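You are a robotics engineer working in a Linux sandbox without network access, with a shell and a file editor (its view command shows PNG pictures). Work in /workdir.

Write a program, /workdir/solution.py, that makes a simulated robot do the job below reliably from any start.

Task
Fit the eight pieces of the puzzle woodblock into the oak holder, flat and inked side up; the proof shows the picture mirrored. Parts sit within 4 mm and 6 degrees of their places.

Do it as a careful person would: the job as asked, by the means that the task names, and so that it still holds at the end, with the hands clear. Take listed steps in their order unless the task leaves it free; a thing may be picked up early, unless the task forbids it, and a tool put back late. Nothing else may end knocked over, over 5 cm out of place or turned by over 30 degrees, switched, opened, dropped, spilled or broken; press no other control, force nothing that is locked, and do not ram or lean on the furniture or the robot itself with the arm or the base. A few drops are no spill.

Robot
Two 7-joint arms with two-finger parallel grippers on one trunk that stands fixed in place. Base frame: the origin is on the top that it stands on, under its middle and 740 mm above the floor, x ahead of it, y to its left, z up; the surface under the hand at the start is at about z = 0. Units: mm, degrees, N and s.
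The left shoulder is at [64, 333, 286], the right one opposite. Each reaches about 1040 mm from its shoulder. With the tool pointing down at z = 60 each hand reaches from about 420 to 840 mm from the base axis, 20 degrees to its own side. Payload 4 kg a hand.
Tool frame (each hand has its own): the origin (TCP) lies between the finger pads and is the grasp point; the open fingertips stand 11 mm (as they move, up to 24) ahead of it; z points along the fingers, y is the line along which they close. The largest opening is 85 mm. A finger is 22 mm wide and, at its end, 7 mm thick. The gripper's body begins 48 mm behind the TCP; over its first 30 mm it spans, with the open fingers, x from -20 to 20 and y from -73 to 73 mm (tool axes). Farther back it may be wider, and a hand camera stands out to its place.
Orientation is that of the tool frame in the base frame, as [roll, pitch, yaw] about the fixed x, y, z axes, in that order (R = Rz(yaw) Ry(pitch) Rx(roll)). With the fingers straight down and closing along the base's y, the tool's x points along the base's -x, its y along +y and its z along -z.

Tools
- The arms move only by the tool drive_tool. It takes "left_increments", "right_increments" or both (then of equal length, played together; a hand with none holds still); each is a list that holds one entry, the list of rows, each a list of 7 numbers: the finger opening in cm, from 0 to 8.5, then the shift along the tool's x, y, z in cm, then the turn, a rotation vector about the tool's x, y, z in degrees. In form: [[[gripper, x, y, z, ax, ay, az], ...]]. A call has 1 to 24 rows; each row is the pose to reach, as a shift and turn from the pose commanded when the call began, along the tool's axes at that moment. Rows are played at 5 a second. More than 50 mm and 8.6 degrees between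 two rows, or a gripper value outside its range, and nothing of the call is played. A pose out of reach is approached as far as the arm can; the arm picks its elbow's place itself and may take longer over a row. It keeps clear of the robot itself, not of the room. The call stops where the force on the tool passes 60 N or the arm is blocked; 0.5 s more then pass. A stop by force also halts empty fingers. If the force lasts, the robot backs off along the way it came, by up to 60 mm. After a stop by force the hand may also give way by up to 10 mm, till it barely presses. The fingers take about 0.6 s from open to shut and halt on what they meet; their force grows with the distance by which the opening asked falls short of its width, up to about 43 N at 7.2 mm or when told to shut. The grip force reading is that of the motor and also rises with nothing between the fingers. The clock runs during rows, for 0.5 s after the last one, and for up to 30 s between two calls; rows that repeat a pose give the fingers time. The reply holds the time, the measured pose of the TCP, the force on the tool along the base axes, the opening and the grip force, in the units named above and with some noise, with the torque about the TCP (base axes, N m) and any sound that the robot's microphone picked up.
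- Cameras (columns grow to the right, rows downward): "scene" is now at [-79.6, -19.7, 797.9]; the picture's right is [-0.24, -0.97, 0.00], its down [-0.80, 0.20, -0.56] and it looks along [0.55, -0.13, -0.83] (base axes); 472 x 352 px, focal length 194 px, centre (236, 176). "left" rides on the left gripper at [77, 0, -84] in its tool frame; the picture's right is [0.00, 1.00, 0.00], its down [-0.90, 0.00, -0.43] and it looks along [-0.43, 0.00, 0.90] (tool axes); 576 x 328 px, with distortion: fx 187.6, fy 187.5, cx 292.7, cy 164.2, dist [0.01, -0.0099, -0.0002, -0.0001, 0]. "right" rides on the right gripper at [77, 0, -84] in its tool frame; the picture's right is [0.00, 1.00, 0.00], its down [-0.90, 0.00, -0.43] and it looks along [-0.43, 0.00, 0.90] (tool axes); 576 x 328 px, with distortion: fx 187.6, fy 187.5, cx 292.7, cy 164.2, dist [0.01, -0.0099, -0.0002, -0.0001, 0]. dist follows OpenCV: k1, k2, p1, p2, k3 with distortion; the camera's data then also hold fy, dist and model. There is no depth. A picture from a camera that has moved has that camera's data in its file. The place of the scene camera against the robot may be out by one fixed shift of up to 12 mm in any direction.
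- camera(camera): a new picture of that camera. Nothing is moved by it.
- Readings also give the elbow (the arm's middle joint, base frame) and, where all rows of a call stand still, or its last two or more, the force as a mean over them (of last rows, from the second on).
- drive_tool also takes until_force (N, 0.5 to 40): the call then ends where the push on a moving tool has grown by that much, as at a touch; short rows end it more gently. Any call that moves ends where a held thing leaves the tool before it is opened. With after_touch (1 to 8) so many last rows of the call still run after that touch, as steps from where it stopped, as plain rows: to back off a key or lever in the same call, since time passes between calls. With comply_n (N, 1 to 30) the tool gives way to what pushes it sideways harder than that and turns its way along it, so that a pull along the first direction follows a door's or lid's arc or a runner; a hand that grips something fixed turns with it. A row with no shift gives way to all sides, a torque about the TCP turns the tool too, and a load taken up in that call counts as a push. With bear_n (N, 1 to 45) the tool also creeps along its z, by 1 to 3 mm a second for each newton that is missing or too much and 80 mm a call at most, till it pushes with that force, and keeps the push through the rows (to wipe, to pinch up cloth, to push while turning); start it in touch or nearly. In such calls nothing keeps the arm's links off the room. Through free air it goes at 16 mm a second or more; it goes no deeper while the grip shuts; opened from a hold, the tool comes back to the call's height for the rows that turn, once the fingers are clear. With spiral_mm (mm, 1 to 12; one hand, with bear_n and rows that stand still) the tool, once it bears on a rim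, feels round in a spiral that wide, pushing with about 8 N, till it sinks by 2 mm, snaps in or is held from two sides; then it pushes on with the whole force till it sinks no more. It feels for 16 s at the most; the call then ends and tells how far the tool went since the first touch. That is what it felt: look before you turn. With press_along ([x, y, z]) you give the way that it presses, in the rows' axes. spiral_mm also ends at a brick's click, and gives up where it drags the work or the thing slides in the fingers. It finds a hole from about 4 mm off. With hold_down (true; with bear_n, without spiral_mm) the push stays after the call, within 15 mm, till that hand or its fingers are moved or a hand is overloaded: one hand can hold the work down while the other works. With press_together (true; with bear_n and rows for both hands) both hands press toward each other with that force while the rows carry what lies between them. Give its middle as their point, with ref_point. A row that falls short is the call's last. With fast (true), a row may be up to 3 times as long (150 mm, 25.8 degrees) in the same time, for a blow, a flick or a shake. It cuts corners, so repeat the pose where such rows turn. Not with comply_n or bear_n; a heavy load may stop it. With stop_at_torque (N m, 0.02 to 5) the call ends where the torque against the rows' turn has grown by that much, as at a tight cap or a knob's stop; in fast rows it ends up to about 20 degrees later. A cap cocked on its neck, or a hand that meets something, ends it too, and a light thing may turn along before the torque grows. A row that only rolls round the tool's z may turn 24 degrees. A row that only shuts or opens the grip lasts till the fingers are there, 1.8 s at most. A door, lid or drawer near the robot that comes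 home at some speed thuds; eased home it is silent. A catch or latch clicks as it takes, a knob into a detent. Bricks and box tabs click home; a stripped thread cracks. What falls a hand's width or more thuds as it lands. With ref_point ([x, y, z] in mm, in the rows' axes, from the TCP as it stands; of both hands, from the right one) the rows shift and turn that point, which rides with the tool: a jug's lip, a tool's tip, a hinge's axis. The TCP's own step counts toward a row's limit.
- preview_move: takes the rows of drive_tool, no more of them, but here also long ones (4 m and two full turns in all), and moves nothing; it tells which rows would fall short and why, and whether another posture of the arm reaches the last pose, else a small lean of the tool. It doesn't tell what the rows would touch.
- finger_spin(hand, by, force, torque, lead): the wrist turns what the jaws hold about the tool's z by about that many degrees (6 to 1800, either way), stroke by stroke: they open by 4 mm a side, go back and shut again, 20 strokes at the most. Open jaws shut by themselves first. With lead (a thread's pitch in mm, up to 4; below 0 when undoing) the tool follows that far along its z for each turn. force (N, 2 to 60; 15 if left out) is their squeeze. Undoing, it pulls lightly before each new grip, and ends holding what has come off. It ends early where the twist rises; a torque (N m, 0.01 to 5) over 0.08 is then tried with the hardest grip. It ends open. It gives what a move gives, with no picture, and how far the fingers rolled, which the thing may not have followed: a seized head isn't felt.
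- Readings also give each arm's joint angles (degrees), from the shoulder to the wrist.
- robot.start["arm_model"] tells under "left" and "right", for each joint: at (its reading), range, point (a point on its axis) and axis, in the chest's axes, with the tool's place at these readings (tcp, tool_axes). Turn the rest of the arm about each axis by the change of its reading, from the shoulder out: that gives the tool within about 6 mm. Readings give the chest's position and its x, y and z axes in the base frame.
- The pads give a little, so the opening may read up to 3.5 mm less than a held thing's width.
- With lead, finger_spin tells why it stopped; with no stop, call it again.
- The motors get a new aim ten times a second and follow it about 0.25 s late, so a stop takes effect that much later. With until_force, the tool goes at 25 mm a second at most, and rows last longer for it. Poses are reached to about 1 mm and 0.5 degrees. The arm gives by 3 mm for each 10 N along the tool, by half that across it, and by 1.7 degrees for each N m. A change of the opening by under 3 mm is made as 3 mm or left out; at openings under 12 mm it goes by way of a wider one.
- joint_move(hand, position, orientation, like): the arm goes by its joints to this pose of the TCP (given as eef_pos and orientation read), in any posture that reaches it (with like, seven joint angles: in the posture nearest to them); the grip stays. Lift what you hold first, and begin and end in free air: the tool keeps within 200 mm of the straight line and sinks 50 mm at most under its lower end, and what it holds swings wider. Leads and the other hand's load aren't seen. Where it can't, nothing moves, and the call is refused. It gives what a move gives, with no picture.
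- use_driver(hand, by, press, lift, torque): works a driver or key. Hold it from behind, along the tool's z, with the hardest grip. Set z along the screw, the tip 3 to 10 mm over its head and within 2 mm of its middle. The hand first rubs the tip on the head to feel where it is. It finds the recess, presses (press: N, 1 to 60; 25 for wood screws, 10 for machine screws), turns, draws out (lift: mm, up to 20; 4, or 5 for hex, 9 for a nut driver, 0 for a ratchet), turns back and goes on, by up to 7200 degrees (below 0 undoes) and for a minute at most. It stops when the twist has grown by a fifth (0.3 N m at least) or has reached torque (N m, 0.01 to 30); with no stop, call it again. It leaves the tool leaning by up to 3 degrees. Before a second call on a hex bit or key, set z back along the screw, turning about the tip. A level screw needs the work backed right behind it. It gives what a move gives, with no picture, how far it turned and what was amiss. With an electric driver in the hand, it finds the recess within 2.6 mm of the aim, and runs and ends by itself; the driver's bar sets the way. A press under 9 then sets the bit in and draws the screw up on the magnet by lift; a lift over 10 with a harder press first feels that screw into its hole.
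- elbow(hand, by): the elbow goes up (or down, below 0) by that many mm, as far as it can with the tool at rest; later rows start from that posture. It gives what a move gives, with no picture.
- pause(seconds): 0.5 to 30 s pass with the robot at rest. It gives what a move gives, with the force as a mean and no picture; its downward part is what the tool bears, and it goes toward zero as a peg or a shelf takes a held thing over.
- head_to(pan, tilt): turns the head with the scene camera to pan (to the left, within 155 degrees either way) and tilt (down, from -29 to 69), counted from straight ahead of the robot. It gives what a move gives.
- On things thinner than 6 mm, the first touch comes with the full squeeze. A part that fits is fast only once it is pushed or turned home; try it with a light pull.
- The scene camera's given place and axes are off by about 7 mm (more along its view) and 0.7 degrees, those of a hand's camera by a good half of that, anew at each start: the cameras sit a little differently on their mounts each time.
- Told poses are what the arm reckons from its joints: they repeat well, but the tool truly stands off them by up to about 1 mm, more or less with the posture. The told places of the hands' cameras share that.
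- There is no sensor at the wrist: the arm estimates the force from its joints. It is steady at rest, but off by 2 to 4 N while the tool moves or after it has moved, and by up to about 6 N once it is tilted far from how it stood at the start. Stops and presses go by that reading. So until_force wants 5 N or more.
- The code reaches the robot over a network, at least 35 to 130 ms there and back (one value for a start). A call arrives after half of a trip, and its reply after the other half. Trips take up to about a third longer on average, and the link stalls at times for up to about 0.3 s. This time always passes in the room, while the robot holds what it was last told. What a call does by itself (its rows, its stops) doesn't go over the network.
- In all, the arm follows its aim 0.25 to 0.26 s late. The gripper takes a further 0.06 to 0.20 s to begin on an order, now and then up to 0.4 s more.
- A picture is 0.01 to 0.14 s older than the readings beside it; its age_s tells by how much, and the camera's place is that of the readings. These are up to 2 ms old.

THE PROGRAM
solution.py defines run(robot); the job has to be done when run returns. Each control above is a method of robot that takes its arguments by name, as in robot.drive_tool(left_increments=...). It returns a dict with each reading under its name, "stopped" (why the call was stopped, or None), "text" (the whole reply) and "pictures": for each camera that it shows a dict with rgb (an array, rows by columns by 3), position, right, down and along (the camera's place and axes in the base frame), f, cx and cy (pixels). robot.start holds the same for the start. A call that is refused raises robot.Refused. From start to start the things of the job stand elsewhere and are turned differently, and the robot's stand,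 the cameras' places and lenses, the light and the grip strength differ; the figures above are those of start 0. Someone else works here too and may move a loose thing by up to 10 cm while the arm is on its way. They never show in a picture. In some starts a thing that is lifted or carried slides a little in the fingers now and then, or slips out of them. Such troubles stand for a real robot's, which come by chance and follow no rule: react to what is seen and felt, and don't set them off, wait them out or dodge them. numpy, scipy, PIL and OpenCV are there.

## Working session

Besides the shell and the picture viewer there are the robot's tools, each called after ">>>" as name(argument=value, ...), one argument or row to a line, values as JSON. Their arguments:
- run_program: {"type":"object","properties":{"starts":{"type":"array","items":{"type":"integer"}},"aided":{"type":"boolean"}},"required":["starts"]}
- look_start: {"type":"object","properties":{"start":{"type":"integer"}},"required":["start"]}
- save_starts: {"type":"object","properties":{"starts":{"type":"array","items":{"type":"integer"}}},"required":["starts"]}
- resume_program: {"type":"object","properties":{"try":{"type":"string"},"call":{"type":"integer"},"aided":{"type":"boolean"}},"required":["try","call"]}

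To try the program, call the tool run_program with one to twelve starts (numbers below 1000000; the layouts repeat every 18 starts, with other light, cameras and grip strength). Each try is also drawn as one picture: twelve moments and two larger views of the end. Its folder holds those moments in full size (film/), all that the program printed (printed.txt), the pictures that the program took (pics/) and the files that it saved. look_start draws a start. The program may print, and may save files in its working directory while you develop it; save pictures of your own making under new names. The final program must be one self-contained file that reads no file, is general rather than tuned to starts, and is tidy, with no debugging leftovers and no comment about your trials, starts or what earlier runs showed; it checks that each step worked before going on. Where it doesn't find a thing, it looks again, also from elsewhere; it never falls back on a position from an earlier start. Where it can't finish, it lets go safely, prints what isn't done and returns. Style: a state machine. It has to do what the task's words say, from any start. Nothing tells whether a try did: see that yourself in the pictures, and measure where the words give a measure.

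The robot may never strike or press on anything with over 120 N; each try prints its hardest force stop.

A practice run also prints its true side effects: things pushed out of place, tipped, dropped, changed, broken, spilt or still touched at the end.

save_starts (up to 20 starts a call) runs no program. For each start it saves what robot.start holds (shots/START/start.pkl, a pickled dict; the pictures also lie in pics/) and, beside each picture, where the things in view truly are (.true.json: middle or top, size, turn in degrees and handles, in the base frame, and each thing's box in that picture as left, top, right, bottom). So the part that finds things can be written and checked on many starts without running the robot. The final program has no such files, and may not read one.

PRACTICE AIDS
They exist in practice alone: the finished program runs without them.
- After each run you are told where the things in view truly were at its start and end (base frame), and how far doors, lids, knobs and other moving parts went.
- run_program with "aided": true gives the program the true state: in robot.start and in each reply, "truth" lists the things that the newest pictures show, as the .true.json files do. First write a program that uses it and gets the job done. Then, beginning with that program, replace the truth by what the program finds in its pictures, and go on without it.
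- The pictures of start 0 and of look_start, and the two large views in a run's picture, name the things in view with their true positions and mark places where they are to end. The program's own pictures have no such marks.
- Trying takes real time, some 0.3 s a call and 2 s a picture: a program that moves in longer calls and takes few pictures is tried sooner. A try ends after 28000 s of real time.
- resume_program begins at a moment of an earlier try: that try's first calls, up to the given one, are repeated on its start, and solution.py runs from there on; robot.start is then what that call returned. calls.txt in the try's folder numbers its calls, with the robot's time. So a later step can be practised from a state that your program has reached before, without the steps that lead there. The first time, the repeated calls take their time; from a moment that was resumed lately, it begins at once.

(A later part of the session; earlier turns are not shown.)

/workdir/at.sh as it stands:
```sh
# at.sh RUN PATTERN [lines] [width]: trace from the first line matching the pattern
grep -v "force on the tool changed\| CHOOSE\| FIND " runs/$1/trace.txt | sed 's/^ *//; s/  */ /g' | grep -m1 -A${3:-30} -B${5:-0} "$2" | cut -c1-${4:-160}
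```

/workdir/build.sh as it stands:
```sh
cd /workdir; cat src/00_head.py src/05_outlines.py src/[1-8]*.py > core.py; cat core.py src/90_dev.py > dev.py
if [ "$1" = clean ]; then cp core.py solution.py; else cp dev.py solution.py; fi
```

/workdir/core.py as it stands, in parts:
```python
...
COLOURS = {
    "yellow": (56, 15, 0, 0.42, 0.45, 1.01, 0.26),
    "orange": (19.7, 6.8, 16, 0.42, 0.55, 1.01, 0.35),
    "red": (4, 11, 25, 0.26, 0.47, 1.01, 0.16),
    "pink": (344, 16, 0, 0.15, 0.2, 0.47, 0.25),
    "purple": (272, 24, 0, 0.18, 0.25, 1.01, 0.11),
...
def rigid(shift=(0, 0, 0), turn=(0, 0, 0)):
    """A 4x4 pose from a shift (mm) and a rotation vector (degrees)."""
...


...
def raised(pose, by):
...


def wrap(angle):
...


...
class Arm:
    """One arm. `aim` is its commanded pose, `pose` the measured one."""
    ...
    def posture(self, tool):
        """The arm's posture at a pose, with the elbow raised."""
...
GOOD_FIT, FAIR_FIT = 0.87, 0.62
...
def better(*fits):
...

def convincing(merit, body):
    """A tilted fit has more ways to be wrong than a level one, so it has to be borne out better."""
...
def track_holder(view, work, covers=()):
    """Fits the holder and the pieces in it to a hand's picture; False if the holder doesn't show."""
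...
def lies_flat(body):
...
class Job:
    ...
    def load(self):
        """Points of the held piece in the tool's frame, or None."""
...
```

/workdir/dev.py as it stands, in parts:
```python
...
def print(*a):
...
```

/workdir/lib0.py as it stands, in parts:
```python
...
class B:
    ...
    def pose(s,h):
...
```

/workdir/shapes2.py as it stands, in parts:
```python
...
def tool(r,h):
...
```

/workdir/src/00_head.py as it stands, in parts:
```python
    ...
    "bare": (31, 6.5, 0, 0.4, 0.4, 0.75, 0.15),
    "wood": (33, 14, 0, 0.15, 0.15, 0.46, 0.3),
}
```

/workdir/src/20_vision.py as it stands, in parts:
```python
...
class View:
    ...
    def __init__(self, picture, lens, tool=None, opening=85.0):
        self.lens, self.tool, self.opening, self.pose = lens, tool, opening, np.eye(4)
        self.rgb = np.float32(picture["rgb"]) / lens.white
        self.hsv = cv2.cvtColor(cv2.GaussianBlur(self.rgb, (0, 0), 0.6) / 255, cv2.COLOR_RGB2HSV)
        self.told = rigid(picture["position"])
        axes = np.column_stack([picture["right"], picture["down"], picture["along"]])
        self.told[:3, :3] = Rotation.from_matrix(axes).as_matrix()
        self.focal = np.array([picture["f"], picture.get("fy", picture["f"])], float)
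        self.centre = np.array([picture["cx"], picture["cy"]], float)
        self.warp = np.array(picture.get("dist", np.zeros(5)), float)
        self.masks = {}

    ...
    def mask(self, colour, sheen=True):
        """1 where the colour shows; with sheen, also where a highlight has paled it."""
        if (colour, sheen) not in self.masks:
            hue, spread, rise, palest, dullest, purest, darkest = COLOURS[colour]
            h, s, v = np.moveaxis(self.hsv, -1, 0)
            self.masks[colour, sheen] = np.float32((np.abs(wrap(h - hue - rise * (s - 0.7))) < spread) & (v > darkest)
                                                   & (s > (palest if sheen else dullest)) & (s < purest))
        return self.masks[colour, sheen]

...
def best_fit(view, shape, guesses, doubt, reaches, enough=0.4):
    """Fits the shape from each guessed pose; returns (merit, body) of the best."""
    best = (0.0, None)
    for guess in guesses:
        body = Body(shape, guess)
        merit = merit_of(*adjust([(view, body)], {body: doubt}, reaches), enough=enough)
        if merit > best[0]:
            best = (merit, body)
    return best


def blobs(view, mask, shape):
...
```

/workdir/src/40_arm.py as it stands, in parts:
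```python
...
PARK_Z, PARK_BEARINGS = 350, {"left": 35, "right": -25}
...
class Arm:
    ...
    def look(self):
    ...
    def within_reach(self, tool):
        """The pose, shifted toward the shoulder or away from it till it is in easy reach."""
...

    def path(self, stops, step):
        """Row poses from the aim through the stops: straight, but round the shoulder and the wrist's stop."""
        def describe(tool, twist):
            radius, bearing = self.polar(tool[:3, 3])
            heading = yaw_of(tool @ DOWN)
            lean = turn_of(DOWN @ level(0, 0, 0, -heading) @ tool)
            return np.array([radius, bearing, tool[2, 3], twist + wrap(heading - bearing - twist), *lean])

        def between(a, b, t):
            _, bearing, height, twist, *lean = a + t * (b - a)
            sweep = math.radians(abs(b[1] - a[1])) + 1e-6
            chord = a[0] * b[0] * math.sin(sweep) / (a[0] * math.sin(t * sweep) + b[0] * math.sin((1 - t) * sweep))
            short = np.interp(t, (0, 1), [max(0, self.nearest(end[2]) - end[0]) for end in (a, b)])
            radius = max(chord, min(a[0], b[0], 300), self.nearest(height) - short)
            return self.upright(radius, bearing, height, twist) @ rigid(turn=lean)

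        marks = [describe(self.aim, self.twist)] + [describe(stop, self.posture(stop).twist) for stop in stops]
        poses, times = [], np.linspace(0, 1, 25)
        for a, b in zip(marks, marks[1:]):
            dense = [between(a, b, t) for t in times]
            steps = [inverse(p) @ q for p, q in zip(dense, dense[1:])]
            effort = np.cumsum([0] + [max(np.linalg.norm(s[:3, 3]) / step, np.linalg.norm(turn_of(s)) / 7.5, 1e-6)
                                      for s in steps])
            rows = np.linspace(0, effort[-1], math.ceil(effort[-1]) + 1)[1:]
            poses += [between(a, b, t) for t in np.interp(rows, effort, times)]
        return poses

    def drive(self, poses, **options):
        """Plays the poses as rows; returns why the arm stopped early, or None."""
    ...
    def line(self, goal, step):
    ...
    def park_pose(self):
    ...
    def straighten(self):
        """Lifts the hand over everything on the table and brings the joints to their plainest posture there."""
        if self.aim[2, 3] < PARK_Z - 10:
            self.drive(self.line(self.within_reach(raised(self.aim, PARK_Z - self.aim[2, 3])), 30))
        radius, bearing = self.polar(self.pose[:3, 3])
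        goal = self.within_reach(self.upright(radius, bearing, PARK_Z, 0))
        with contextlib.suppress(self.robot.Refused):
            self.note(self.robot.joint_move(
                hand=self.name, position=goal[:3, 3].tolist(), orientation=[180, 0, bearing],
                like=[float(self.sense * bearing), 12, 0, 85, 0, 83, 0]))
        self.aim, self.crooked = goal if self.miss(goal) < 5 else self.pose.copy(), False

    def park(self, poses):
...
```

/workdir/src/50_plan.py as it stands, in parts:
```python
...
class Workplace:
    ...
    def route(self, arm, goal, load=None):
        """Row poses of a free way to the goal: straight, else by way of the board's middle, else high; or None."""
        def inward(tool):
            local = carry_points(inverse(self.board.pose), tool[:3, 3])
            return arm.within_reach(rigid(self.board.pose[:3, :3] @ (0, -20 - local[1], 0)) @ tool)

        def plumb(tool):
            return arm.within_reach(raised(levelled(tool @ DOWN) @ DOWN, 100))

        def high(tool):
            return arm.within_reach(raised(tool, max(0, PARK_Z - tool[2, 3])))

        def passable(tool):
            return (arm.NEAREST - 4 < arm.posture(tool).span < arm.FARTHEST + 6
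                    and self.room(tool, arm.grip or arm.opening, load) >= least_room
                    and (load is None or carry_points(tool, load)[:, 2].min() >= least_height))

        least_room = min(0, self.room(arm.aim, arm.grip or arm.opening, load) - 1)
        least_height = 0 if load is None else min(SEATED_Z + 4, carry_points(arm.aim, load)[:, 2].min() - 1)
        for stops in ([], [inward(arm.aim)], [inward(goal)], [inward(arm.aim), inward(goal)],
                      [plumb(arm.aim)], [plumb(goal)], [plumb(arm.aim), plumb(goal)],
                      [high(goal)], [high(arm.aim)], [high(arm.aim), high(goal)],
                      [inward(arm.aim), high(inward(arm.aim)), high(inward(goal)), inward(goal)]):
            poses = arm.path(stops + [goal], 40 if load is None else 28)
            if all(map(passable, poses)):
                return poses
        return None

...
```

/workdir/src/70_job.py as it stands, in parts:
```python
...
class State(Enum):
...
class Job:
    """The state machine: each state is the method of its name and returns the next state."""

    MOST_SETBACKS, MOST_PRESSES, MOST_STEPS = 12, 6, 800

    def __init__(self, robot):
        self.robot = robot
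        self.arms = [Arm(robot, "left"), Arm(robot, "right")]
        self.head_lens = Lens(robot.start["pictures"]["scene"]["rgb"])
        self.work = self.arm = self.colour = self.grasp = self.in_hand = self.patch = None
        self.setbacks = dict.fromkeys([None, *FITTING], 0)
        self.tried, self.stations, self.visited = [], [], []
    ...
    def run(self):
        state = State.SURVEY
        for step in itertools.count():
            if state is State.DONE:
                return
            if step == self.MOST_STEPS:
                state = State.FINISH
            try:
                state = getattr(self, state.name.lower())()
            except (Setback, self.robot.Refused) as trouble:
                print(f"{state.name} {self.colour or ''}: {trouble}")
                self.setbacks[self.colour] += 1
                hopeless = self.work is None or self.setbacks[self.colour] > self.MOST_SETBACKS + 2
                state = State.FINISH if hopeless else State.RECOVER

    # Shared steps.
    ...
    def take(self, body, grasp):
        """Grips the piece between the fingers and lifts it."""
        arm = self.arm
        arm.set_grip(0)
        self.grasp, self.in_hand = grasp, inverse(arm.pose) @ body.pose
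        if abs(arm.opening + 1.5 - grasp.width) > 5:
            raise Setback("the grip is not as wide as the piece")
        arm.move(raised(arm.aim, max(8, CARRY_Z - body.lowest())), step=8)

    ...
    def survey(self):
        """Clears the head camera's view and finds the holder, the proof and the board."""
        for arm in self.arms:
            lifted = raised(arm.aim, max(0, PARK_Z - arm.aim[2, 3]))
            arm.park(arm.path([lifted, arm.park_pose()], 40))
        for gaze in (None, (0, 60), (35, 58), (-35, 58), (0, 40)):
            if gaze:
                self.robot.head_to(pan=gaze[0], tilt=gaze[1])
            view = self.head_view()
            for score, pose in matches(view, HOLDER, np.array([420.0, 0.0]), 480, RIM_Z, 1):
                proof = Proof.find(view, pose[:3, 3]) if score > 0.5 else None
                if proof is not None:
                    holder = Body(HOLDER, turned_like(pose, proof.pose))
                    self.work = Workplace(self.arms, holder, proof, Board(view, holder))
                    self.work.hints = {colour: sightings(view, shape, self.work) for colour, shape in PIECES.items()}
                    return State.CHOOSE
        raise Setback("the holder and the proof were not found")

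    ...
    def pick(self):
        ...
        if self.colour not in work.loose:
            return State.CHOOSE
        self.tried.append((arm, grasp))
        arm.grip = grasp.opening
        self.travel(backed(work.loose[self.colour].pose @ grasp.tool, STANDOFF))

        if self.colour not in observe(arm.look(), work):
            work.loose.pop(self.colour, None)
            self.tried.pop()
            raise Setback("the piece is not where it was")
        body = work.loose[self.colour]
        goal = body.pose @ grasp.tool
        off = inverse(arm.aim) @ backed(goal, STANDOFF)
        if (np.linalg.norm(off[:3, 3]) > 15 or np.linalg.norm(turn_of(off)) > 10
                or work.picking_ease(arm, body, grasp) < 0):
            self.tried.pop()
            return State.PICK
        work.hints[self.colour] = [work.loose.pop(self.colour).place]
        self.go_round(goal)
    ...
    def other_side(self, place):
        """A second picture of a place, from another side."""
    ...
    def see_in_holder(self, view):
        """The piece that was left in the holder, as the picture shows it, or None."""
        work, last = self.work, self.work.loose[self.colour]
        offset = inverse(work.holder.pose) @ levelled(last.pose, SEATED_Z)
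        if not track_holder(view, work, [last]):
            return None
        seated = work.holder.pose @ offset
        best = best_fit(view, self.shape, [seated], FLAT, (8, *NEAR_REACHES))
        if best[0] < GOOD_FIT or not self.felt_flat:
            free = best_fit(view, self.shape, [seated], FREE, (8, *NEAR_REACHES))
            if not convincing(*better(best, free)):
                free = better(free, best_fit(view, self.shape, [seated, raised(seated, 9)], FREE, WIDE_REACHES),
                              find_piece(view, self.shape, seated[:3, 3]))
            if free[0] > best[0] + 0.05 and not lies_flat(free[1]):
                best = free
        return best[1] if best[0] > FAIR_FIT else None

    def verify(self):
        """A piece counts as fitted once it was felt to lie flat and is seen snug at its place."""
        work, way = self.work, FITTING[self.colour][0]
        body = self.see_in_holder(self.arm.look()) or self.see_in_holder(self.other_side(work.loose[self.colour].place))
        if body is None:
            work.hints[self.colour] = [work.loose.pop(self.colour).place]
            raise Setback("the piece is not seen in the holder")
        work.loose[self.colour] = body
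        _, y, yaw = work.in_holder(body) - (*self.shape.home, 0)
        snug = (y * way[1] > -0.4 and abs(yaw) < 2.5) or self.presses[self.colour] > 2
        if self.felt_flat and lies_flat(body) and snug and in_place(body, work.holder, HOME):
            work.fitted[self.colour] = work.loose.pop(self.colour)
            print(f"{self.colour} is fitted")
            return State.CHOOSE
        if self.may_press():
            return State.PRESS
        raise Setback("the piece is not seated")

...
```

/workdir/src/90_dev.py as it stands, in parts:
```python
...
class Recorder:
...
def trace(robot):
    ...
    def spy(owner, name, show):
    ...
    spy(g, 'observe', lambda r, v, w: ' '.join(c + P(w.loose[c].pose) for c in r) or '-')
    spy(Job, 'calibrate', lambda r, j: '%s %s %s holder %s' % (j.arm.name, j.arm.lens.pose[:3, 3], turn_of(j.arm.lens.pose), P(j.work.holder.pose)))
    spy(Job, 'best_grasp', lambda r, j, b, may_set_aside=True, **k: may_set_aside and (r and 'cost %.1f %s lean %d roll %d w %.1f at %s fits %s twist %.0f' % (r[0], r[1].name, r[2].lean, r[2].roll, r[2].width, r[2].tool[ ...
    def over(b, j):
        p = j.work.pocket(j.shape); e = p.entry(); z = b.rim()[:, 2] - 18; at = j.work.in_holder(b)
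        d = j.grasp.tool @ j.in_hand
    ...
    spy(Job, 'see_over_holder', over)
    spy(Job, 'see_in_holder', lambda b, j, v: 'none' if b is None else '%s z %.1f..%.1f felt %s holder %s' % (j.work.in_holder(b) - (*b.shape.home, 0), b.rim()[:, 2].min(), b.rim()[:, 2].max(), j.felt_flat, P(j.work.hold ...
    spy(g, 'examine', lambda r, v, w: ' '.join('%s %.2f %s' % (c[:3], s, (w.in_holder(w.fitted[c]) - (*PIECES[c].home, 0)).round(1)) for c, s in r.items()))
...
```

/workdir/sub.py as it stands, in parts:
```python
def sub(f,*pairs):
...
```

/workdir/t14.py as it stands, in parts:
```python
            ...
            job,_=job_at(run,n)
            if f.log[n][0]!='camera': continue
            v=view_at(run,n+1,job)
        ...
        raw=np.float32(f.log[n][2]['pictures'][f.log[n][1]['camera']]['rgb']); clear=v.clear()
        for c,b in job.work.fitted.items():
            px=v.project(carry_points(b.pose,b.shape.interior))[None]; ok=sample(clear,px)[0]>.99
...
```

```bash
cd /workdir && sed -i "s/            if f.log\[n\]\[0\]!='camera': continue/            for a in job.arms: a.crooked=False\n            if f.log[n][0]!='camera': continue/" t14.py && export OMP_NUM_THREADS=1 && python t14.py && cat > t15.py <<'E'
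import pickle,numpy as np
from core import COLOURS,wrap
out=pickle.load(open('ink.pkl','rb'))
def m(c,hsv,extra=0,pal=0):
    hue,spread,rise,palest,dullest,purest,darkest=COLOURS[c]; h,s,v=hsv.T
    return (np.abs(wrap(h-hue-rise*(s-.7)))<spread+extra)&(v>darkest)&(s>palest-pal)&(s<purest)
for c in list(COLOURS)[:8]:
    L=[o for o in out if o[2]==c]
    if not L: continue
    hsv=np.vstack([o[3] for o in L]); raw=np.vstack([o[4] for o in L]); clip=raw.max(1)>=250
    hue,spread,rise,*_=COLOURS[c]; dev=wrap(hsv[:,0]-hue-rise*(hsv[:,1]-.7))
    q=(.5,2,50,98,99.5)
    print(c,len(L),'spread',spread,'clipped %.3f'%clip.mean())
    for nm,k in(('  plain',~clip),('  clip',clip)):
        if k.sum()>20: print(nm,'dev',np.percentile(dev[k],q).round(1),'sat',np.percentile(hsv[k,1],q).round(2),'v',np.percentile(hsv[k,2],q).round(2),'in %.3f'%m(c,hsv[k]).mean())
    fills=sorted((round(float(m(c,o[3]).mean()),2),o[0],o[1],round(float((o[4].max(1)>=250).mean()),2)) for o in L)
    print('  worst',fills[:5])
E
python t15.py
```

```text
2312
yellow 335 spread 15 clipped 0.077
  plain dev [-10.9 -10.1  -8.3  -5.3  -4.3] sat [0.56 0.6  0.71 0.77 0.77] v [0.64 0.67 0.8  0.95 0.97] in 0.998
  clip dev [-9.1 -8.4 -4.8  4.3  5.3] sat [0.57 0.59 0.68 0.74 0.75] v [0.84 0.85 0.95 1.   1.01] in 1.000
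  worst [(0.55, '014_start26', 302, 0.0), (1.0, '014_start26', 164, 0.0), (1.0, '014_start26', 173, 0.0), (1.0, '014_start26', 191, 0.0), (1.0, '014_start26', 200, 0.0)]
orange 262 spread 6.8 clipped 0.113
  plain dev [0.5 0.9 3.  6.7 7.8] sat [0.55 0.62 0.77 0.84 0.85] v [0.63 0.65 0.82 0.97 0.98] in 0.979
  clip dev [ 2.5  2.7  5.5 11.6 13.8] sat [0.5  0.54 0.72 0.81 0.82] v [0.84 0.84 0.94 1.   1.01] in 0.689
  worst [(0.01, '026_start58', 201, 0.99), (0.07, '026_start57', 344, 0.99), (0.26, '026_start57', 365, 1.0), (0.31, '014_start26', 302, 0.0), (0.31, '019_start37', 226, 0.94)]
red 557 spread 11 clipped 0.012
  plain dev [-2.  -1.6  0.4  8.8 11.7] sat [0.43 0.47 0.61 0.7  0.71] v [0.56 0.6  0.74 0.89 0.92] in 0.992
  clip dev [-0.9 -0.6  8.1 18.6 22.1] sat [0.31 0.33 0.48 0.61 0.63] v [0.82 0.83 0.92 0.99 0.99] in 0.739
  worst [(0.54, '014_start26', 302, 0.03), (0.91, '014_start33', 91, 0.0), (0.91, '019_start43', 85, 0.58), (0.92, '018_start50', 85, 0.0), (0.93, '014_start27', 283, 0.0)]
pink 417 spread 16 clipped 0.099
  plain dev [-6.5 -4.6  2.3 13.6 17.8] sat [0.27 0.29 0.35 0.39 0.39] v [0.6  0.62 0.79 0.97 0.98] in 0.990
  clip dev [-13.5 -12.    0.1  14.4  19.4] sat [0.2  0.22 0.31 0.35 0.35] v [0.84 0.84 0.95 1.   1.  ] in 0.984
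  worst [(0.61, '014_start26', 302, 0.0), (0.94, '014_start27', 265, 0.07), (0.94, '018_start51', 149, 0.0), (0.94, '018_start51', 159, 0.0), (0.94, '026_start55', 213, 0.99)]
purple 99 spread 24 clipped 0.000
  plain dev [ -9.9  -9.1  -5.4  13.3 118.9] sat [0.21 0.25 0.47 0.53 0.54] v [0.4  0.43 0.59 0.74 0.78] in 0.990
  worst [(0.32, '014_start26', 302, 0.0), (0.97, '026_start57', 425, 0.01), (0.99, '014_start26', 350, 0.0), (0.99, '014_start29', 251, 0.0), (0.99, '018_start45', 273, 0.0)]
blue 450 spread 14 clipped 0.001
  plain dev [-2.9 -2.4 -0.7  2.8  5.3] sat [0.27 0.32 0.55 0.69 0.7 ] v [0.49 0.53 0.69 0.83 0.86] in 0.992
  clip dev [-7.  -6.6 -0.8  3.9  6.3] sat [0.17 0.18 0.27 0.4  0.42] v [0.83 0.83 0.91 0.94 0.95] in 0.464
  worst [(0.69, '014_start26', 302, 0.0), (0.94, '014_start27', 236, 0.1), (0.95, '014_start27', 265, 0.0), (0.95, '026_start56', 201, 0.0), (0.96, '014_start29', 120, 0.0)]
green 192 spread 28 clipped 0.001
  plain dev [-27.3 -18.4   8.1  14.6  15.7] sat [0.26 0.28 0.42 0.48 0.49] v [0.35 0.37 0.51 0.66 0.71] in 0.995
  worst [(0.37, '014_start26', 302, 0.15), (0.97, '026_start61', 241, 0.0), (0.98, '014_start30', 399, 0.0), (0.98, '014_start32', 295, 0.0), (0.98, '018_start50', 288, 0.0)]
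```

```bash
cd /workdir && sed -i "s/for c,b in job.work.fitted.items():/for c,b in {**job.work.fitted,'oak':job.work.holder}.items():/" t14.py && export OMP_NUM_THREADS=1 && python t14.py && cat > t16.py <<'E'
import pickle,numpy as np
from core import COLOURS,wrap
np.set_printoptions(linewidth=200,suppress=True)
out=[o for o in pickle.load(open('ink.pkl','rb')) if (o[0],o[1])!=('014_start26',302)]
for c in ('orange','oak'):
    L=[o for o in out if o[2]==c]
    hsv=np.vstack([o[3] for o in L]); raw=np.vstack([o[4] for o in L]); dev=wrap(hsv[:,0]-19.7-16*(hsv[:,1]-.7))
    print(c)
    for lo,hi in((0,150),(150,180),(180,200),(200,215),(215,225),(225,235),(235,242),(242,247),(247,251),(251,256)):
        k=(raw[:,0]>=lo)&(raw[:,0]<hi)&(hsv[:,1]>.42)
        if k.sum()>10: print('  R',lo,hi,k.sum(),np.percentile(dev[k],(.5,5,50,95,99.5)).round(1),'sat',np.percentile(hsv[k,1],(5,50,95)).round(2))
runs=sorted({o[0] for o in out})
print([(r[-2:],int(np.percentile(np.vstack([o[4] for o in out if o[0]==r and o[2] in('orange','pink','yellow')])[:,0],99))) for r in runs])
E
python t16.py
```

```text
2981
orange
  R 150 180 1620 [0.4 0.7 1.7 4.  5.7] sat [0.71 0.79 0.84]
  R 180 200 3602 [0.6 1.  1.9 4.8 6.6] sat [0.68 0.78 0.83]
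  R 200 215 3574 [0.9 1.3 2.7 5.3 6.7] sat [0.67 0.77 0.82]
  R 215 225 2278 [1.2 1.7 3.3 5.9 7.6] sat [0.65 0.76 0.82]
  R 225 235 1843 [1.3 1.9 4.  6.6 8.5] sat [0.64 0.76 0.81]
  R 235 242 1690 [1.5 2.3 3.9 6.5 8. ] sat [0.65 0.75 0.81]
  R 242 247 930 [1.8 2.6 4.1 6.8 8.2] sat [0.63 0.74 0.81]
  R 247 251 676 [ 2.2  2.7  4.1  8.1 10.3] sat [0.61 0.73 0.81]
  R 251 256 1861 [ 2.5  3.   5.6 10.  13.8] sat [0.58 0.72 0.81]
oak
  R 0 150 112827 [-152.4    6.4   12.9   14.4   20.1] sat [0.51 0.59 0.65]
  R 150 180 89103 [-13.3   4.2  14.   15.4  22.5] sat [0.51 0.58 0.63]
  R 180 200 23015 [-15.9 -11.8  14.6  15.9  26.4] sat [0.51 0.58 0.64]
  R 200 215 4391 [-16.4 -15.   14.9  27.8  29.8] sat [0.51 0.58 0.67]
  R 215 225 989 [-16.1 -15.4  14.9  29.7  33.9] sat [0.51 0.59 0.68]
  R 225 235 431 [-16.2 -15.5  25.9  30.2  33.6] sat [0.52 0.61 0.7 ]
  R 235 242 181 [-16.  -14.4  27.9  32.6  37.6] sat [0.54 0.63 0.69]
  R 242 247 114 [-13.6 -10.9  28.8  31.   32.8] sat [0.52 0.66 0.7 ]
  R 247 251 78 [-11.9 -10.5  30.   32.8  35.2] sat [0.55 0.64 0.7 ]
  R 251 256 302 [-10.7  -5.1  31.9  41.4  43.2] sat [0.54 0.64 0.72]
[('26', 255), ('27', 255), ('28', 247), ('29', 255), ('30', 255), ('31', 239), ('32', 255), ('33', 250), ('34', 255), ('35', 255), ('45', 255), ('46', 251), ('47', 231), ('48', 248), ('49', 238), ('50', 254), ('51', 231), ('52', 255), ('53', 255), ('36', 230), ('37', 255), ('38', 243), ('39', 236), ('40', 255), ('41', 238), ('42', 255), ('43', 253), ('44', 218), ('55', 255), ('56', 255), ('57', 255), ('58', 255), ('59', 241), ('60', 255), ('61', 232), ('62', 255)]
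```

```bash
cd /workdir && python - <<'E'
from sub import sub
sub('src/00_head.py',
"""    "wood": (33, 14, 0, 0.15, 0.15, 0.46, 0.3),
}
""","""    "wood": (33, 14, 0, 0.15, 0.15, 0.46, 0.3),
}
# How far over-exposure raises a hue, in degrees.
GLARE_DRIFT = {"orange": 8, "yellow": 4}
""")
sub('src/20_vision.py',
"""        self.told = rigid(picture["position"])
""","""        self.glare = np.interp(np.max(picture["rgb"], axis=2), (200, 245, 253), (0, 0.3, 1))
        self.told = rigid(picture["position"])
""",
"""            self.masks[colour, sheen] = np.float32((np.abs(wrap(h - hue - rise * (s - 0.7))) < spread) & (v > darkest)
                                                   & (s > (palest if sheen else dullest)) & (s < purest))
""","""            expected = hue + rise * (s - 0.7) + GLARE_DRIFT.get(colour, 0) * self.glare
            self.masks[colour, sheen] = np.float32((np.abs(wrap(h - expected)) < spread) & (v > darkest)
                                                   & (s > (palest if sheen else dullest)) & (s < purest))
""")
sub('src/70_job.py',
"""                hopeless = self.work is None or self.setbacks[self.colour] > self.MOST_SETBACKS + 2
                state = State.FINISH if hopeless else State.RECOVER
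""","""                limit = self.MOST_SURVEYS if self.work is None else self.MOST_SETBACKS + 3
                state = State.RECOVER if self.setbacks[self.colour] < limit else State.FINISH
""",
"MOST_SETBACKS, MOST_PRESSES, MOST_STEPS = 12, 6, 800","MOST_SURVEYS, MOST_SETBACKS, MOST_PRESSES, MOST_STEPS = 4, 12, 6, 800",
"""            lifted = raised(arm.aim, max(0, PARK_Z - arm.aim[2, 3]))
            arm.park(arm.path([lifted, arm.park_pose()], 40))
""","""            arm.park(arm.path([arm.high(arm.aim), arm.park_pose()], 40))
""",
"""        arm = self.arm
        if arm is None:
            return State.CHOOSE
        if self.in_hand is not None:
""","""        if self.work is None:
            for arm in self.arms:
                arm.straighten()
            return State.SURVEY
        arm = self.arm
        if arm is None:
            return State.CHOOSE
        if self.in_hand is not None:
""",
"""            self.tried.pop()
            return State.PICK
""","""            self.tried.pop()
            return State.CHOOSE
""",
'''        """The piece that was left in the holder, as the picture shows it, or None."""''',
'''        """(merit, body) of the piece that was left in the holder, as the picture shows it."""''',
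"""        if not track_holder(view, work, [last]):
            return None
""","""        if not track_holder(view, work, [last]):
            return 0.0, None
""",
"""        return best[1] if best[0] > FAIR_FIT else None

    def verify""","""        return best

    def verify""",
"""        body = self.see_in_holder(self.arm.look()) or self.see_in_holder(self.other_side(work.loose[self.colour].place))
        if body is None:
""","""        merit, body = self.see_in_holder(self.arm.look())
        if merit < FAIR_FIT or not (lies_flat(body) or convincing(merit, body)):
            merit, body = better((merit, body), self.see_in_holder(self.other_side(work.loose[self.colour].place)))
        if merit < FAIR_FIT:
""")
sub('src/40_arm.py',
'''    def path(self, stops, step):''','''    def high(self, tool):
        """The pose, lifted over everything on the table."""
        return self.within_reach(raised(tool, max(0, PARK_Z - tool[2, 3])))

    def path(self, stops, step):''',
"self.drive(self.line(self.within_reach(raised(self.aim, PARK_Z - self.aim[2, 3])), 30))","self.drive(self.line(self.high(self.aim), 30))")
sub('src/50_plan.py',
"""        def high(tool):
            return arm.within_reach(raised(tool, max(0, PARK_Z - tool[2, 3])))

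""","",
"""        for stops in ([], [inward(arm.aim)], [inward(goal)], [inward(arm.aim), inward(goal)],
                      [plumb(arm.aim)], [plumb(goal)], [plumb(arm.aim), plumb(goal)],
                      [high(goal)], [high(arm.aim)], [high(arm.aim), high(goal)],
                      [inward(arm.aim), high(inward(arm.aim)), high(inward(goal)), inward(goal)]):
""","""        start, high = arm.aim, arm.high
        for stops in ([], [inward(start)], [inward(goal)], [inward(start), inward(goal)],
                      [plumb(start)], [plumb(goal)], [plumb(start), plumb(goal)],
                      [high(goal)], [high(start)], [high(start), high(goal)],
                      [inward(start), high(inward(start)), high(inward(goal)), inward(goal)]):
""")
sub('src/90_dev.py',
"""    spy(Job, 'see_in_holder', lambda b, j, v: 'none' if b is None else '%s z""","""    spy(Job, 'see_in_holder', lambda r, j, v: 'none' if (b := r[1]) is None else 'merit %.2f ' % r[0] + '%s z""")
E
sh build.sh; export OMP_NUM_THREADS=1; python t13.py | head -2
```

```text
True
0.9204107305055024 [ 3.75 22.27  0.36]
```

>>> save_starts(
  starts=[1008,1026,1044,1062,1080,1016,1034,1052,1070,1088,1019,1037,1055,1025,1043,1061,1009,1027,1018,1036],
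)

```text
shots/1008: start.pkl, pics/000_scene.true.json, pics/000_right.true.json, pics/000_left.true.json
shots/1026: start.pkl, pics/000_scene.true.json, pics/000_right.true.json, pics/000_left.true.json
shots/1044: start.pkl, pics/000_scene.true.json, pics/000_right.true.json, pics/000_left.true.json
shots/1062: start.pkl, pics/000_scene.true.json, pics/000_right.true.json, pics/000_left.true.json
shots/1080: start.pkl, pics/000_scene.true.json, pics/000_right.true.json, pics/000_left.true.json
shots/1016: start.pkl, pics/000_scene.true.json, pics/000_right.true.json, pics/000_left.true.json
shots/1034: start.pkl, pics/000_scene.true.json, pics/000_right.true.json, pics/000_left.true.json
shots/1052: start.pkl, pics/000_scene.true.json, pics/000_right.true.json, pics/000_left.true.json
shots/1070: start.pkl, pics/000_scene.true.json, pics/000_right.true.json, pics/000_left.true.json
shots/1088: start.pkl, pics/000_scene.true.json, pics/000_right.true.json, pics/000_left.true.json
shots/1019: start.pkl, pics/000_scene.true.json, pics/000_right.true.json, pics/000_left.true.json
shots/1037: start.pkl, pics/000_scene.true.json, pics/000_right.true.json, pics/000_left.true.json
shots/1055: start.pkl, pics/000_scene.true.json, pics/000_right.true.json, pics/000_left.true.json
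shots/1025: start.pkl, pics/000_scene.true.json, pics/000_right.true.json, pics/000_left.true.json
shots/1043: start.pkl, pics/000_scene.true.json, pics/000_right.true.json, pics/000_left.true.json
shots/1061: start.pkl, pics/000_scene.true.json, pics/000_right.true.json, pics/000_left.true.json
shots/1009: start.pkl, pics/000_scene.true.json, pics/000_right.true.json, pics/000_left.true.json
shots/1027: start.pkl, pics/000_scene.true.json, pics/000_right.true.json, pics/000_left.true.json
shots/1018: start.pkl, pics/000_scene.true.json, pics/000_right.true.json, pics/000_left.true.json
shots/1036: start.pkl, pics/000_scene.true.json, pics/000_right.true.json, pics/000_left.true.json
```

```bash
cd /workdir && cat > t17.py <<'E'
import pickle,glob,json,numpy as np,sys
from core import *
class R:
    Refused=Exception
    def __init__(s,st): s.start=st
for d in sorted(glob.glob('shots/*'),key=lambda d:(int(d[6:])%18,int(d[6:]))):
    n=int(d[6:])
    if n<int(sys.argv[1]): continue
    st=pickle.load(open(d+'/start.pkl','rb')); r=R(st); arms=[Arm(r,'left'),Arm(r,'right')]
    t=json.load(open(d+'/pics/000_scene.true.json')); things=t if isinstance(t,list) else next(v for v in t.values() if isinstance(v,list))
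    h=[x for x in things if 'holder' in str(x.get('name'))]
    line='%2d %4d %s '%(n%18,n,h and h[0].get('middle'))
    for a in arms:
        ps=a.path([a.high(a.aim),a.park_pose()],40); P=[a.posture(p) for p in ps]
        line+=' | %s %s span %.0f max %.0f bend %.0f twist %.0f %s'%(a.name[0],a.pose[:3,3].round().astype(int),a.posture(a.aim).span,max(p.span for p in P),max(p.bend for p in P),a.twist,'CROOKED'*bool(a.crooked))
    print(line)
E
export OMP_NUM_THREADS=1; python t17.py 0
```

```text
 0    0 None  | l [375 -35 278] span 569 max 610 bend 88 twist -135  | r [ 492 -529  278] span 563 max 605 bend 87 twist -141 
 0 1008 None  | l [372 -53 276] span 578 max 620 bend 89 twist -130  | r [ 412 -598  346] span 576 max 579 bend 85 twist -135 
 0 1026 None  | l [373 -56 257] span 571 max 622 bend 89 twist -126  | r [ 405 -591  308] span 546 max 573 bend 85 twist -137 
 0 1044 None  | l [541 -48 284] span 685 max 702 bend 102 twist -142  | r [ 471 -595  304] span 589 max 616 bend 88 twist -136 
 0 1062 None  | l [542 -31 306] span 687 max 702 bend 102 twist -141  | r [ 463 -627  258] span 575 max 626 bend 90 twist -134 
 0 1080 None  | l [452 -83 324] span 668 max 682 bend 98 twist -135  | r [ 436 -612  303] span 573 max 601 bend 87 twist -134 
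 1    1 None  | l [453  84 329] span 583 max 596 bend 86 twist -141  | r [ 451 -303  298] span 508 max 548 bend 83 twist 136 CROOKED
 1 1009 None  | l [365  89 338] span 531 max 548 bend 83 twist -138  | r [ 542 -437  283] span 581 max 619 bend 89 twist -146 
 1 1027 None  | l [366  88 349] span 540 max 548 bend 83 twist -138  | r [ 442 -317  302] span 502 max 548 bend 83 twist 137 CROOKED
 2    2 None  | l [428 166 263] span 495 max 550 bend 83 twist -144  | r [ 423 -180  344] span 538 max 548 bend 83 twist 146 
 3    3 None  | l [538  76 303] span 632 max 658 bend 94 twist -142  | r [ 474 -411  265] span 512 max 564 bend 84 twist -149 
 4    4 None  | l [424 177 316] span 522 max 548 bend 83 twist -147  | r [ 466 -279  343] span 549 max 554 bend 83 twist 143 CROOKED
 5    5 None  | l [406 215 292] span 483 max 548 bend 83 twist -128 CROOKED | r [ 428 -167  355] span 553 max 553 bend 84 twist 144 
 6    6 None  | l [453  82 289] span 559 max 595 bend 86 twist -138  | r [ 507 -357  307] span 557 max 583 bend 85 twist -152 
 7    7 None  | l [463 432 337] span 550 max 559 bend 84 twist 142 CROOKED | r [454 -78 342] span 593 max 598 bend 87 twist 142 
 8    8 None  | l [453 -78 331] span 669 max 680 bend 97 twist -135  | r [ 414 -506  344] span 540 max 548 bend 83 twist -141 
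 8 1016 None  | l [372 -50 257] span 567 max 618 bend 89 twist -134  | r [ 440 -484  342] span 549 max 555 bend 83 twist -143 
 8 1034 None  | l [375 -31 257] span 555 max 608 bend 88 twist -133  | r [ 388 -532  320] span 516 max 548 bend 83 twist -142 
 8 1052 None  | l [369 -74 346] span 629 max 631 bend 90 twist -128  | r [ 413 -539  279] span 510 max 555 bend 84 twist -138 
 8 1070 None  | l [376  -9 270] span 549 max 596 bend 87 twist -134  | r [ 425 -621  311] span 575 max 598 bend 87 twist -133 
 8 1088 None  | l [543 -22 308] span 684 max 702 bend 102 twist -144  | r [ 417 -502  313] span 520 max 548 bend 83 twist -142 
 9    9 None  | l [460 426 292] span 519 max 556 bend 84 twist 143  | r [376  -8 309] span 560 max 586 bend 86 twist 134 
10   10 None  | l [543  23 305] span 660 max 683 bend 98 twist -141  | r [ 471 -338  262] span 501 max 556 bend 84 twist -155 
10 1018 None  | l [539  70 330] span 650 max 661 bend 94 twist -144  | r [ 423 -341  289] span 479 max 548 bend 83 twist 134 CROOKED
10 1036 None  | l [376  16 275] span 538 max 583 bend 86 twist -134  | r [ 448 -308  255] span 479 max 548 bend 83 twist 131 CROOKED
11   11 None  | l [369 -74 348] span 630 max 631 bend 90 twist -128  | r [ 465 -501  350] span 577 max 577 bend 85 twist -142 
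11 1019 None  | l [451 -88 284] span 650 max 684 bend 98 twist -134  | r [ 404 -454  349] span 522 max 548 bend 83 twist -148 
11 1037 None  | l [543 -22 324] span 691 max 702 bend 102 twist -142  | r [ 424 -462  294] span 501 max 548 bend 83 twist -141 
11 1055 None  | l [377  -4 344] span 589 max 593 bend 86 twist -137  | r [ 392 -503  323] span 511 max 548 bend 83 twist -147 
12   12 None  | l [455 573 319] span 578 max 596 bend 87 twist 138  | r [370  66 332] span 616 max 627 bend 90 twist 129 
13   13 None  | l [436 324 300] span 496 max 548 bend 83 twist -138 CROOKED | r [452 -89 255] span 538 max 593 bend 86 twist 138 
14   14 None  | l [424 177 283] span 501 max 548 bend 83 twist -144  | r [ 435 -148  297] span 526 max 560 bend 84 twist 141 
15   15 None  | l [454 462 291] span 522 max 559 bend 84 twist 152  | r [376  -7 246] span 527 max 587 bend 86 twist 134 
16   16 []  | l [539  69 353] span 663 max 663 bend 95 twist -145  | r [ 472 -270  278] span 514 max 559 bend 84 twist 140 CROOKED
17   17 None  | l [374 -38 266] span 563 max 611 bend 88 twist -126  | r [ 434 -615  263] span 551 max 600 bend 87 twist -136 
17 1025 None  | l [372 -57 227] span 557 max 622 bend 89 twist -120  | r [ 436 -613  324] span 586 max 602 bend 87 twist -133 
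17 1043 None  | l [544 -11 333] span 692 max 700 bend 102 twist -142  | r [ 459 -597  265] span 560 max 608 bend 88 twist -137 
17 1061 None  | l [454 -76 357] span 682 max 682 bend 98 twist -134  | r [ 436 -451  346] span 540 max 548 bend 83 twist -144 
```

```bash
cd /workdir && head -c 700 shots/1008/pics/000_scene.true.json; echo; python - <<'E'
import json,glob
for d in sorted(glob.glob('shots/*'),key=lambda d:(int(d[6:])%18,int(d[6:]))):
    n=int(d[6:])
    if n%18 not in (0,8,1): continue
    t=json.load(open(d+'/pics/000_scene.true.json')); things=t if isinstance(t,list) else next(v for v in t.values() if isinstance(v,list))
    def f(w):
        x=[x for x in things if w in json.dumps(x)]
        return x and next((v for k,v in x[0].items() if 'middle' in k),None)
    print(n%18,n,[f(w) for w in('holder','orange wood','red wood','blue wood')])
E
```

```text
{"time_s": 0.0, "things": [{"name": "orange woodblock piece", "centre": [261.0, 15.0, 9.0], "size": [49.0, 45.0, 18.0], "yaw": 14.0, "tilt": 0, "foot_top_z": [0.0, 18.0], "box": [152, 246, 166, 261]}, {"name": "yellow woodblock piece", "centre": [351.0, -79.0, 18.0], "size": [83.0, 47.0, 18.0], "yaw": 115.0, "tilt": 0, "foot_top_z": [9.0, 27.0], "box": [161, 207, 182, 230]}, {"name": "pink woodblock piece", "centre": [702.0, -367.0, 18.0], "size": [101.0, 53.0, 18.0], "yaw": 62.0, "tilt": 0, "foot_top_z": [9.0, 27.0], "box": [180, 131, 201, 142]}, {"name": "green woodblock piece", "centre": [264.0, -146.0, 18.0], "size": [93.0, 45.0, 18.0], "yaw": -67.0, "tilt": 0, "foot_top_z": [9.0, 27.0],
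0 0 [None, None, None, None]
0 1008 [None, None, None, None]
0 1026 [None, None, None, None]
0 1044 [None, None, None, None]
0 1062 [None, None, None, None]
0 1080 [None, None, None, None]
1 1 [None, None, None, None]
1 1009 [None, None, None, None]
1 1027 [None, None, None, None]
8 8 [None, None, None, None]
8 1016 [None, None, None, None]
8 1034 [None, None, None, None]
8 1052 [None, None, None, None]
8 1070 [None, None, None, None]
8 1088 [None, None, None, None]
```

```bash
cd /workdir && sh at.sh 026_start56 "PICK orange: the piece is not where" 26 200 10; sh build.sh
```

```text
#130 feel left 5.1 z 56.1
#136 t=194 VERIFY yellow left
#137 see_in_holder [-0.17 0.63 0.02] z 32.0..32.0 felt True holder (339.3 109.3 23.0 yaw -90.2 tilt 0.0)
yellow is fitted
#137 t=194 PICK orange left
#137 best_grasp cost 1.5 left lean 0 roll 0 w 43.5 at [-0.23 0.66] fits True twist 77
#139 best_fit orange n1 r5 merit 0.13 (363.1 513.3 26.5 yaw 116.9 tilt 17.8)
#139 best_fit orange n12 r12 merit 0.21 (354.7 516.9 24.8 yaw 57.4 tilt 27.7)
#139 best_fit orange n4 r12 merit 0.21 (354.3 517.2 25.6 yaw 56.7 tilt 28.4)
#139 observe teal(476.4 414.9 27.0 yaw -77.8 tilt 0.0)
PICK orange: the piece is not where it was
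#139 t=197 RECOVER orange left
#145 best_fit orange n12 r12 merit 0.71 (363.6 511.9 25.9 yaw 114.8 tilt 12.3)
#145 best_fit orange n4 r12 merit 0.73 (364.1 512.0 26.9 yaw 114.2 tilt 17.7)
#145 best_fit orange n12 r12 merit 0.77 (365.0 513.6 34.7 yaw 114.7 tilt 7.8)
#145 best_fit orange n4 r12 merit 0.77 (365.7 514.0 35.1 yaw 115.0 tilt 23.1)
#145 best_fit green n1 r5 merit 0.65 (323.6 302.0 27.0 yaw -41.9 tilt 0.6)
#145 best_fit green n2 r12 merit 0.65 (323.4 300.4 26.3 yaw -41.7 tilt 1.5)
#145 best_fit green n4 r12 merit 0.69 (323.4 299.2 27.6 yaw -44.6 tilt 9.9)
#145 best_fit green n2 r12 merit 0.61 (327.1 321.0 42.0 yaw -41.9 tilt 1.1)
#145 best_fit green n4 r12 merit 0.70 (329.3 326.2 39.7 yaw -46.1 tilt 18.1)
#145 observe teal(474.2 416.6 27.0 yaw -78.0 tilt 0.0) orange(365.7 514.0 35.1 yaw 115.0 tilt 23.1) green(329.3 326.2 39.7 yaw -46.1 tilt 18.1)
#145 t=206 PICK orange left
#145 best_grasp cost 2.0 left lean 0 roll 0 w 48.8 at [-0.16 0. ] fits True twist -2
#147 best_fit orange n1 r5 merit 0.18 (367.9 515.2 29.9 yaw 113.5 tilt 13.1)
#147 best_fit orange n12 r12 merit 0.26 (364.3 510.1 26.3 yaw 49.1 tilt 5.4)
#147 best_fit orange n4 r12 merit 0.25 (364.7 510.4 26.6 yaw 49.6 tilt 5.5)
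#147 best_fit orange n12 r12 merit 0.23 (373.9 516.0 36.0 yaw 44.5 tilt 7.0)
#147 best_fit orange n4 r12 merit 0.26 (371.3 514.3 33.5 yaw 49.3 tilt 5.0)
#147 best_fit green n1 r5 merit 0.10 (328.9 326.1 39.9 yaw -45.8 tilt 17.2)
#147 observe teal(474.3 416.1 27.0 yaw -78.1 tilt 0.0)
PICK orange: the piece is not where it was
#147 t=209 RECOVER orange left
#153 best_fit green n1 r5 merit 0.71 (329.3 326.5 39.7 yaw -45.3 tilt 17.4)
#153 best_fit green n2 r12 merit 0.68 (323.6 300.3 26.3 yaw -41.6 tilt 1.4)
#153 best_fit green n4 r12 merit 0.72 (323.6 299.3 27.6 yaw -44.3 tilt 9.4)
#153 best_fit green n2 r12 merit 0.66 (327.3 320.8 42.0 yaw -42.1 tilt 1.8)
```

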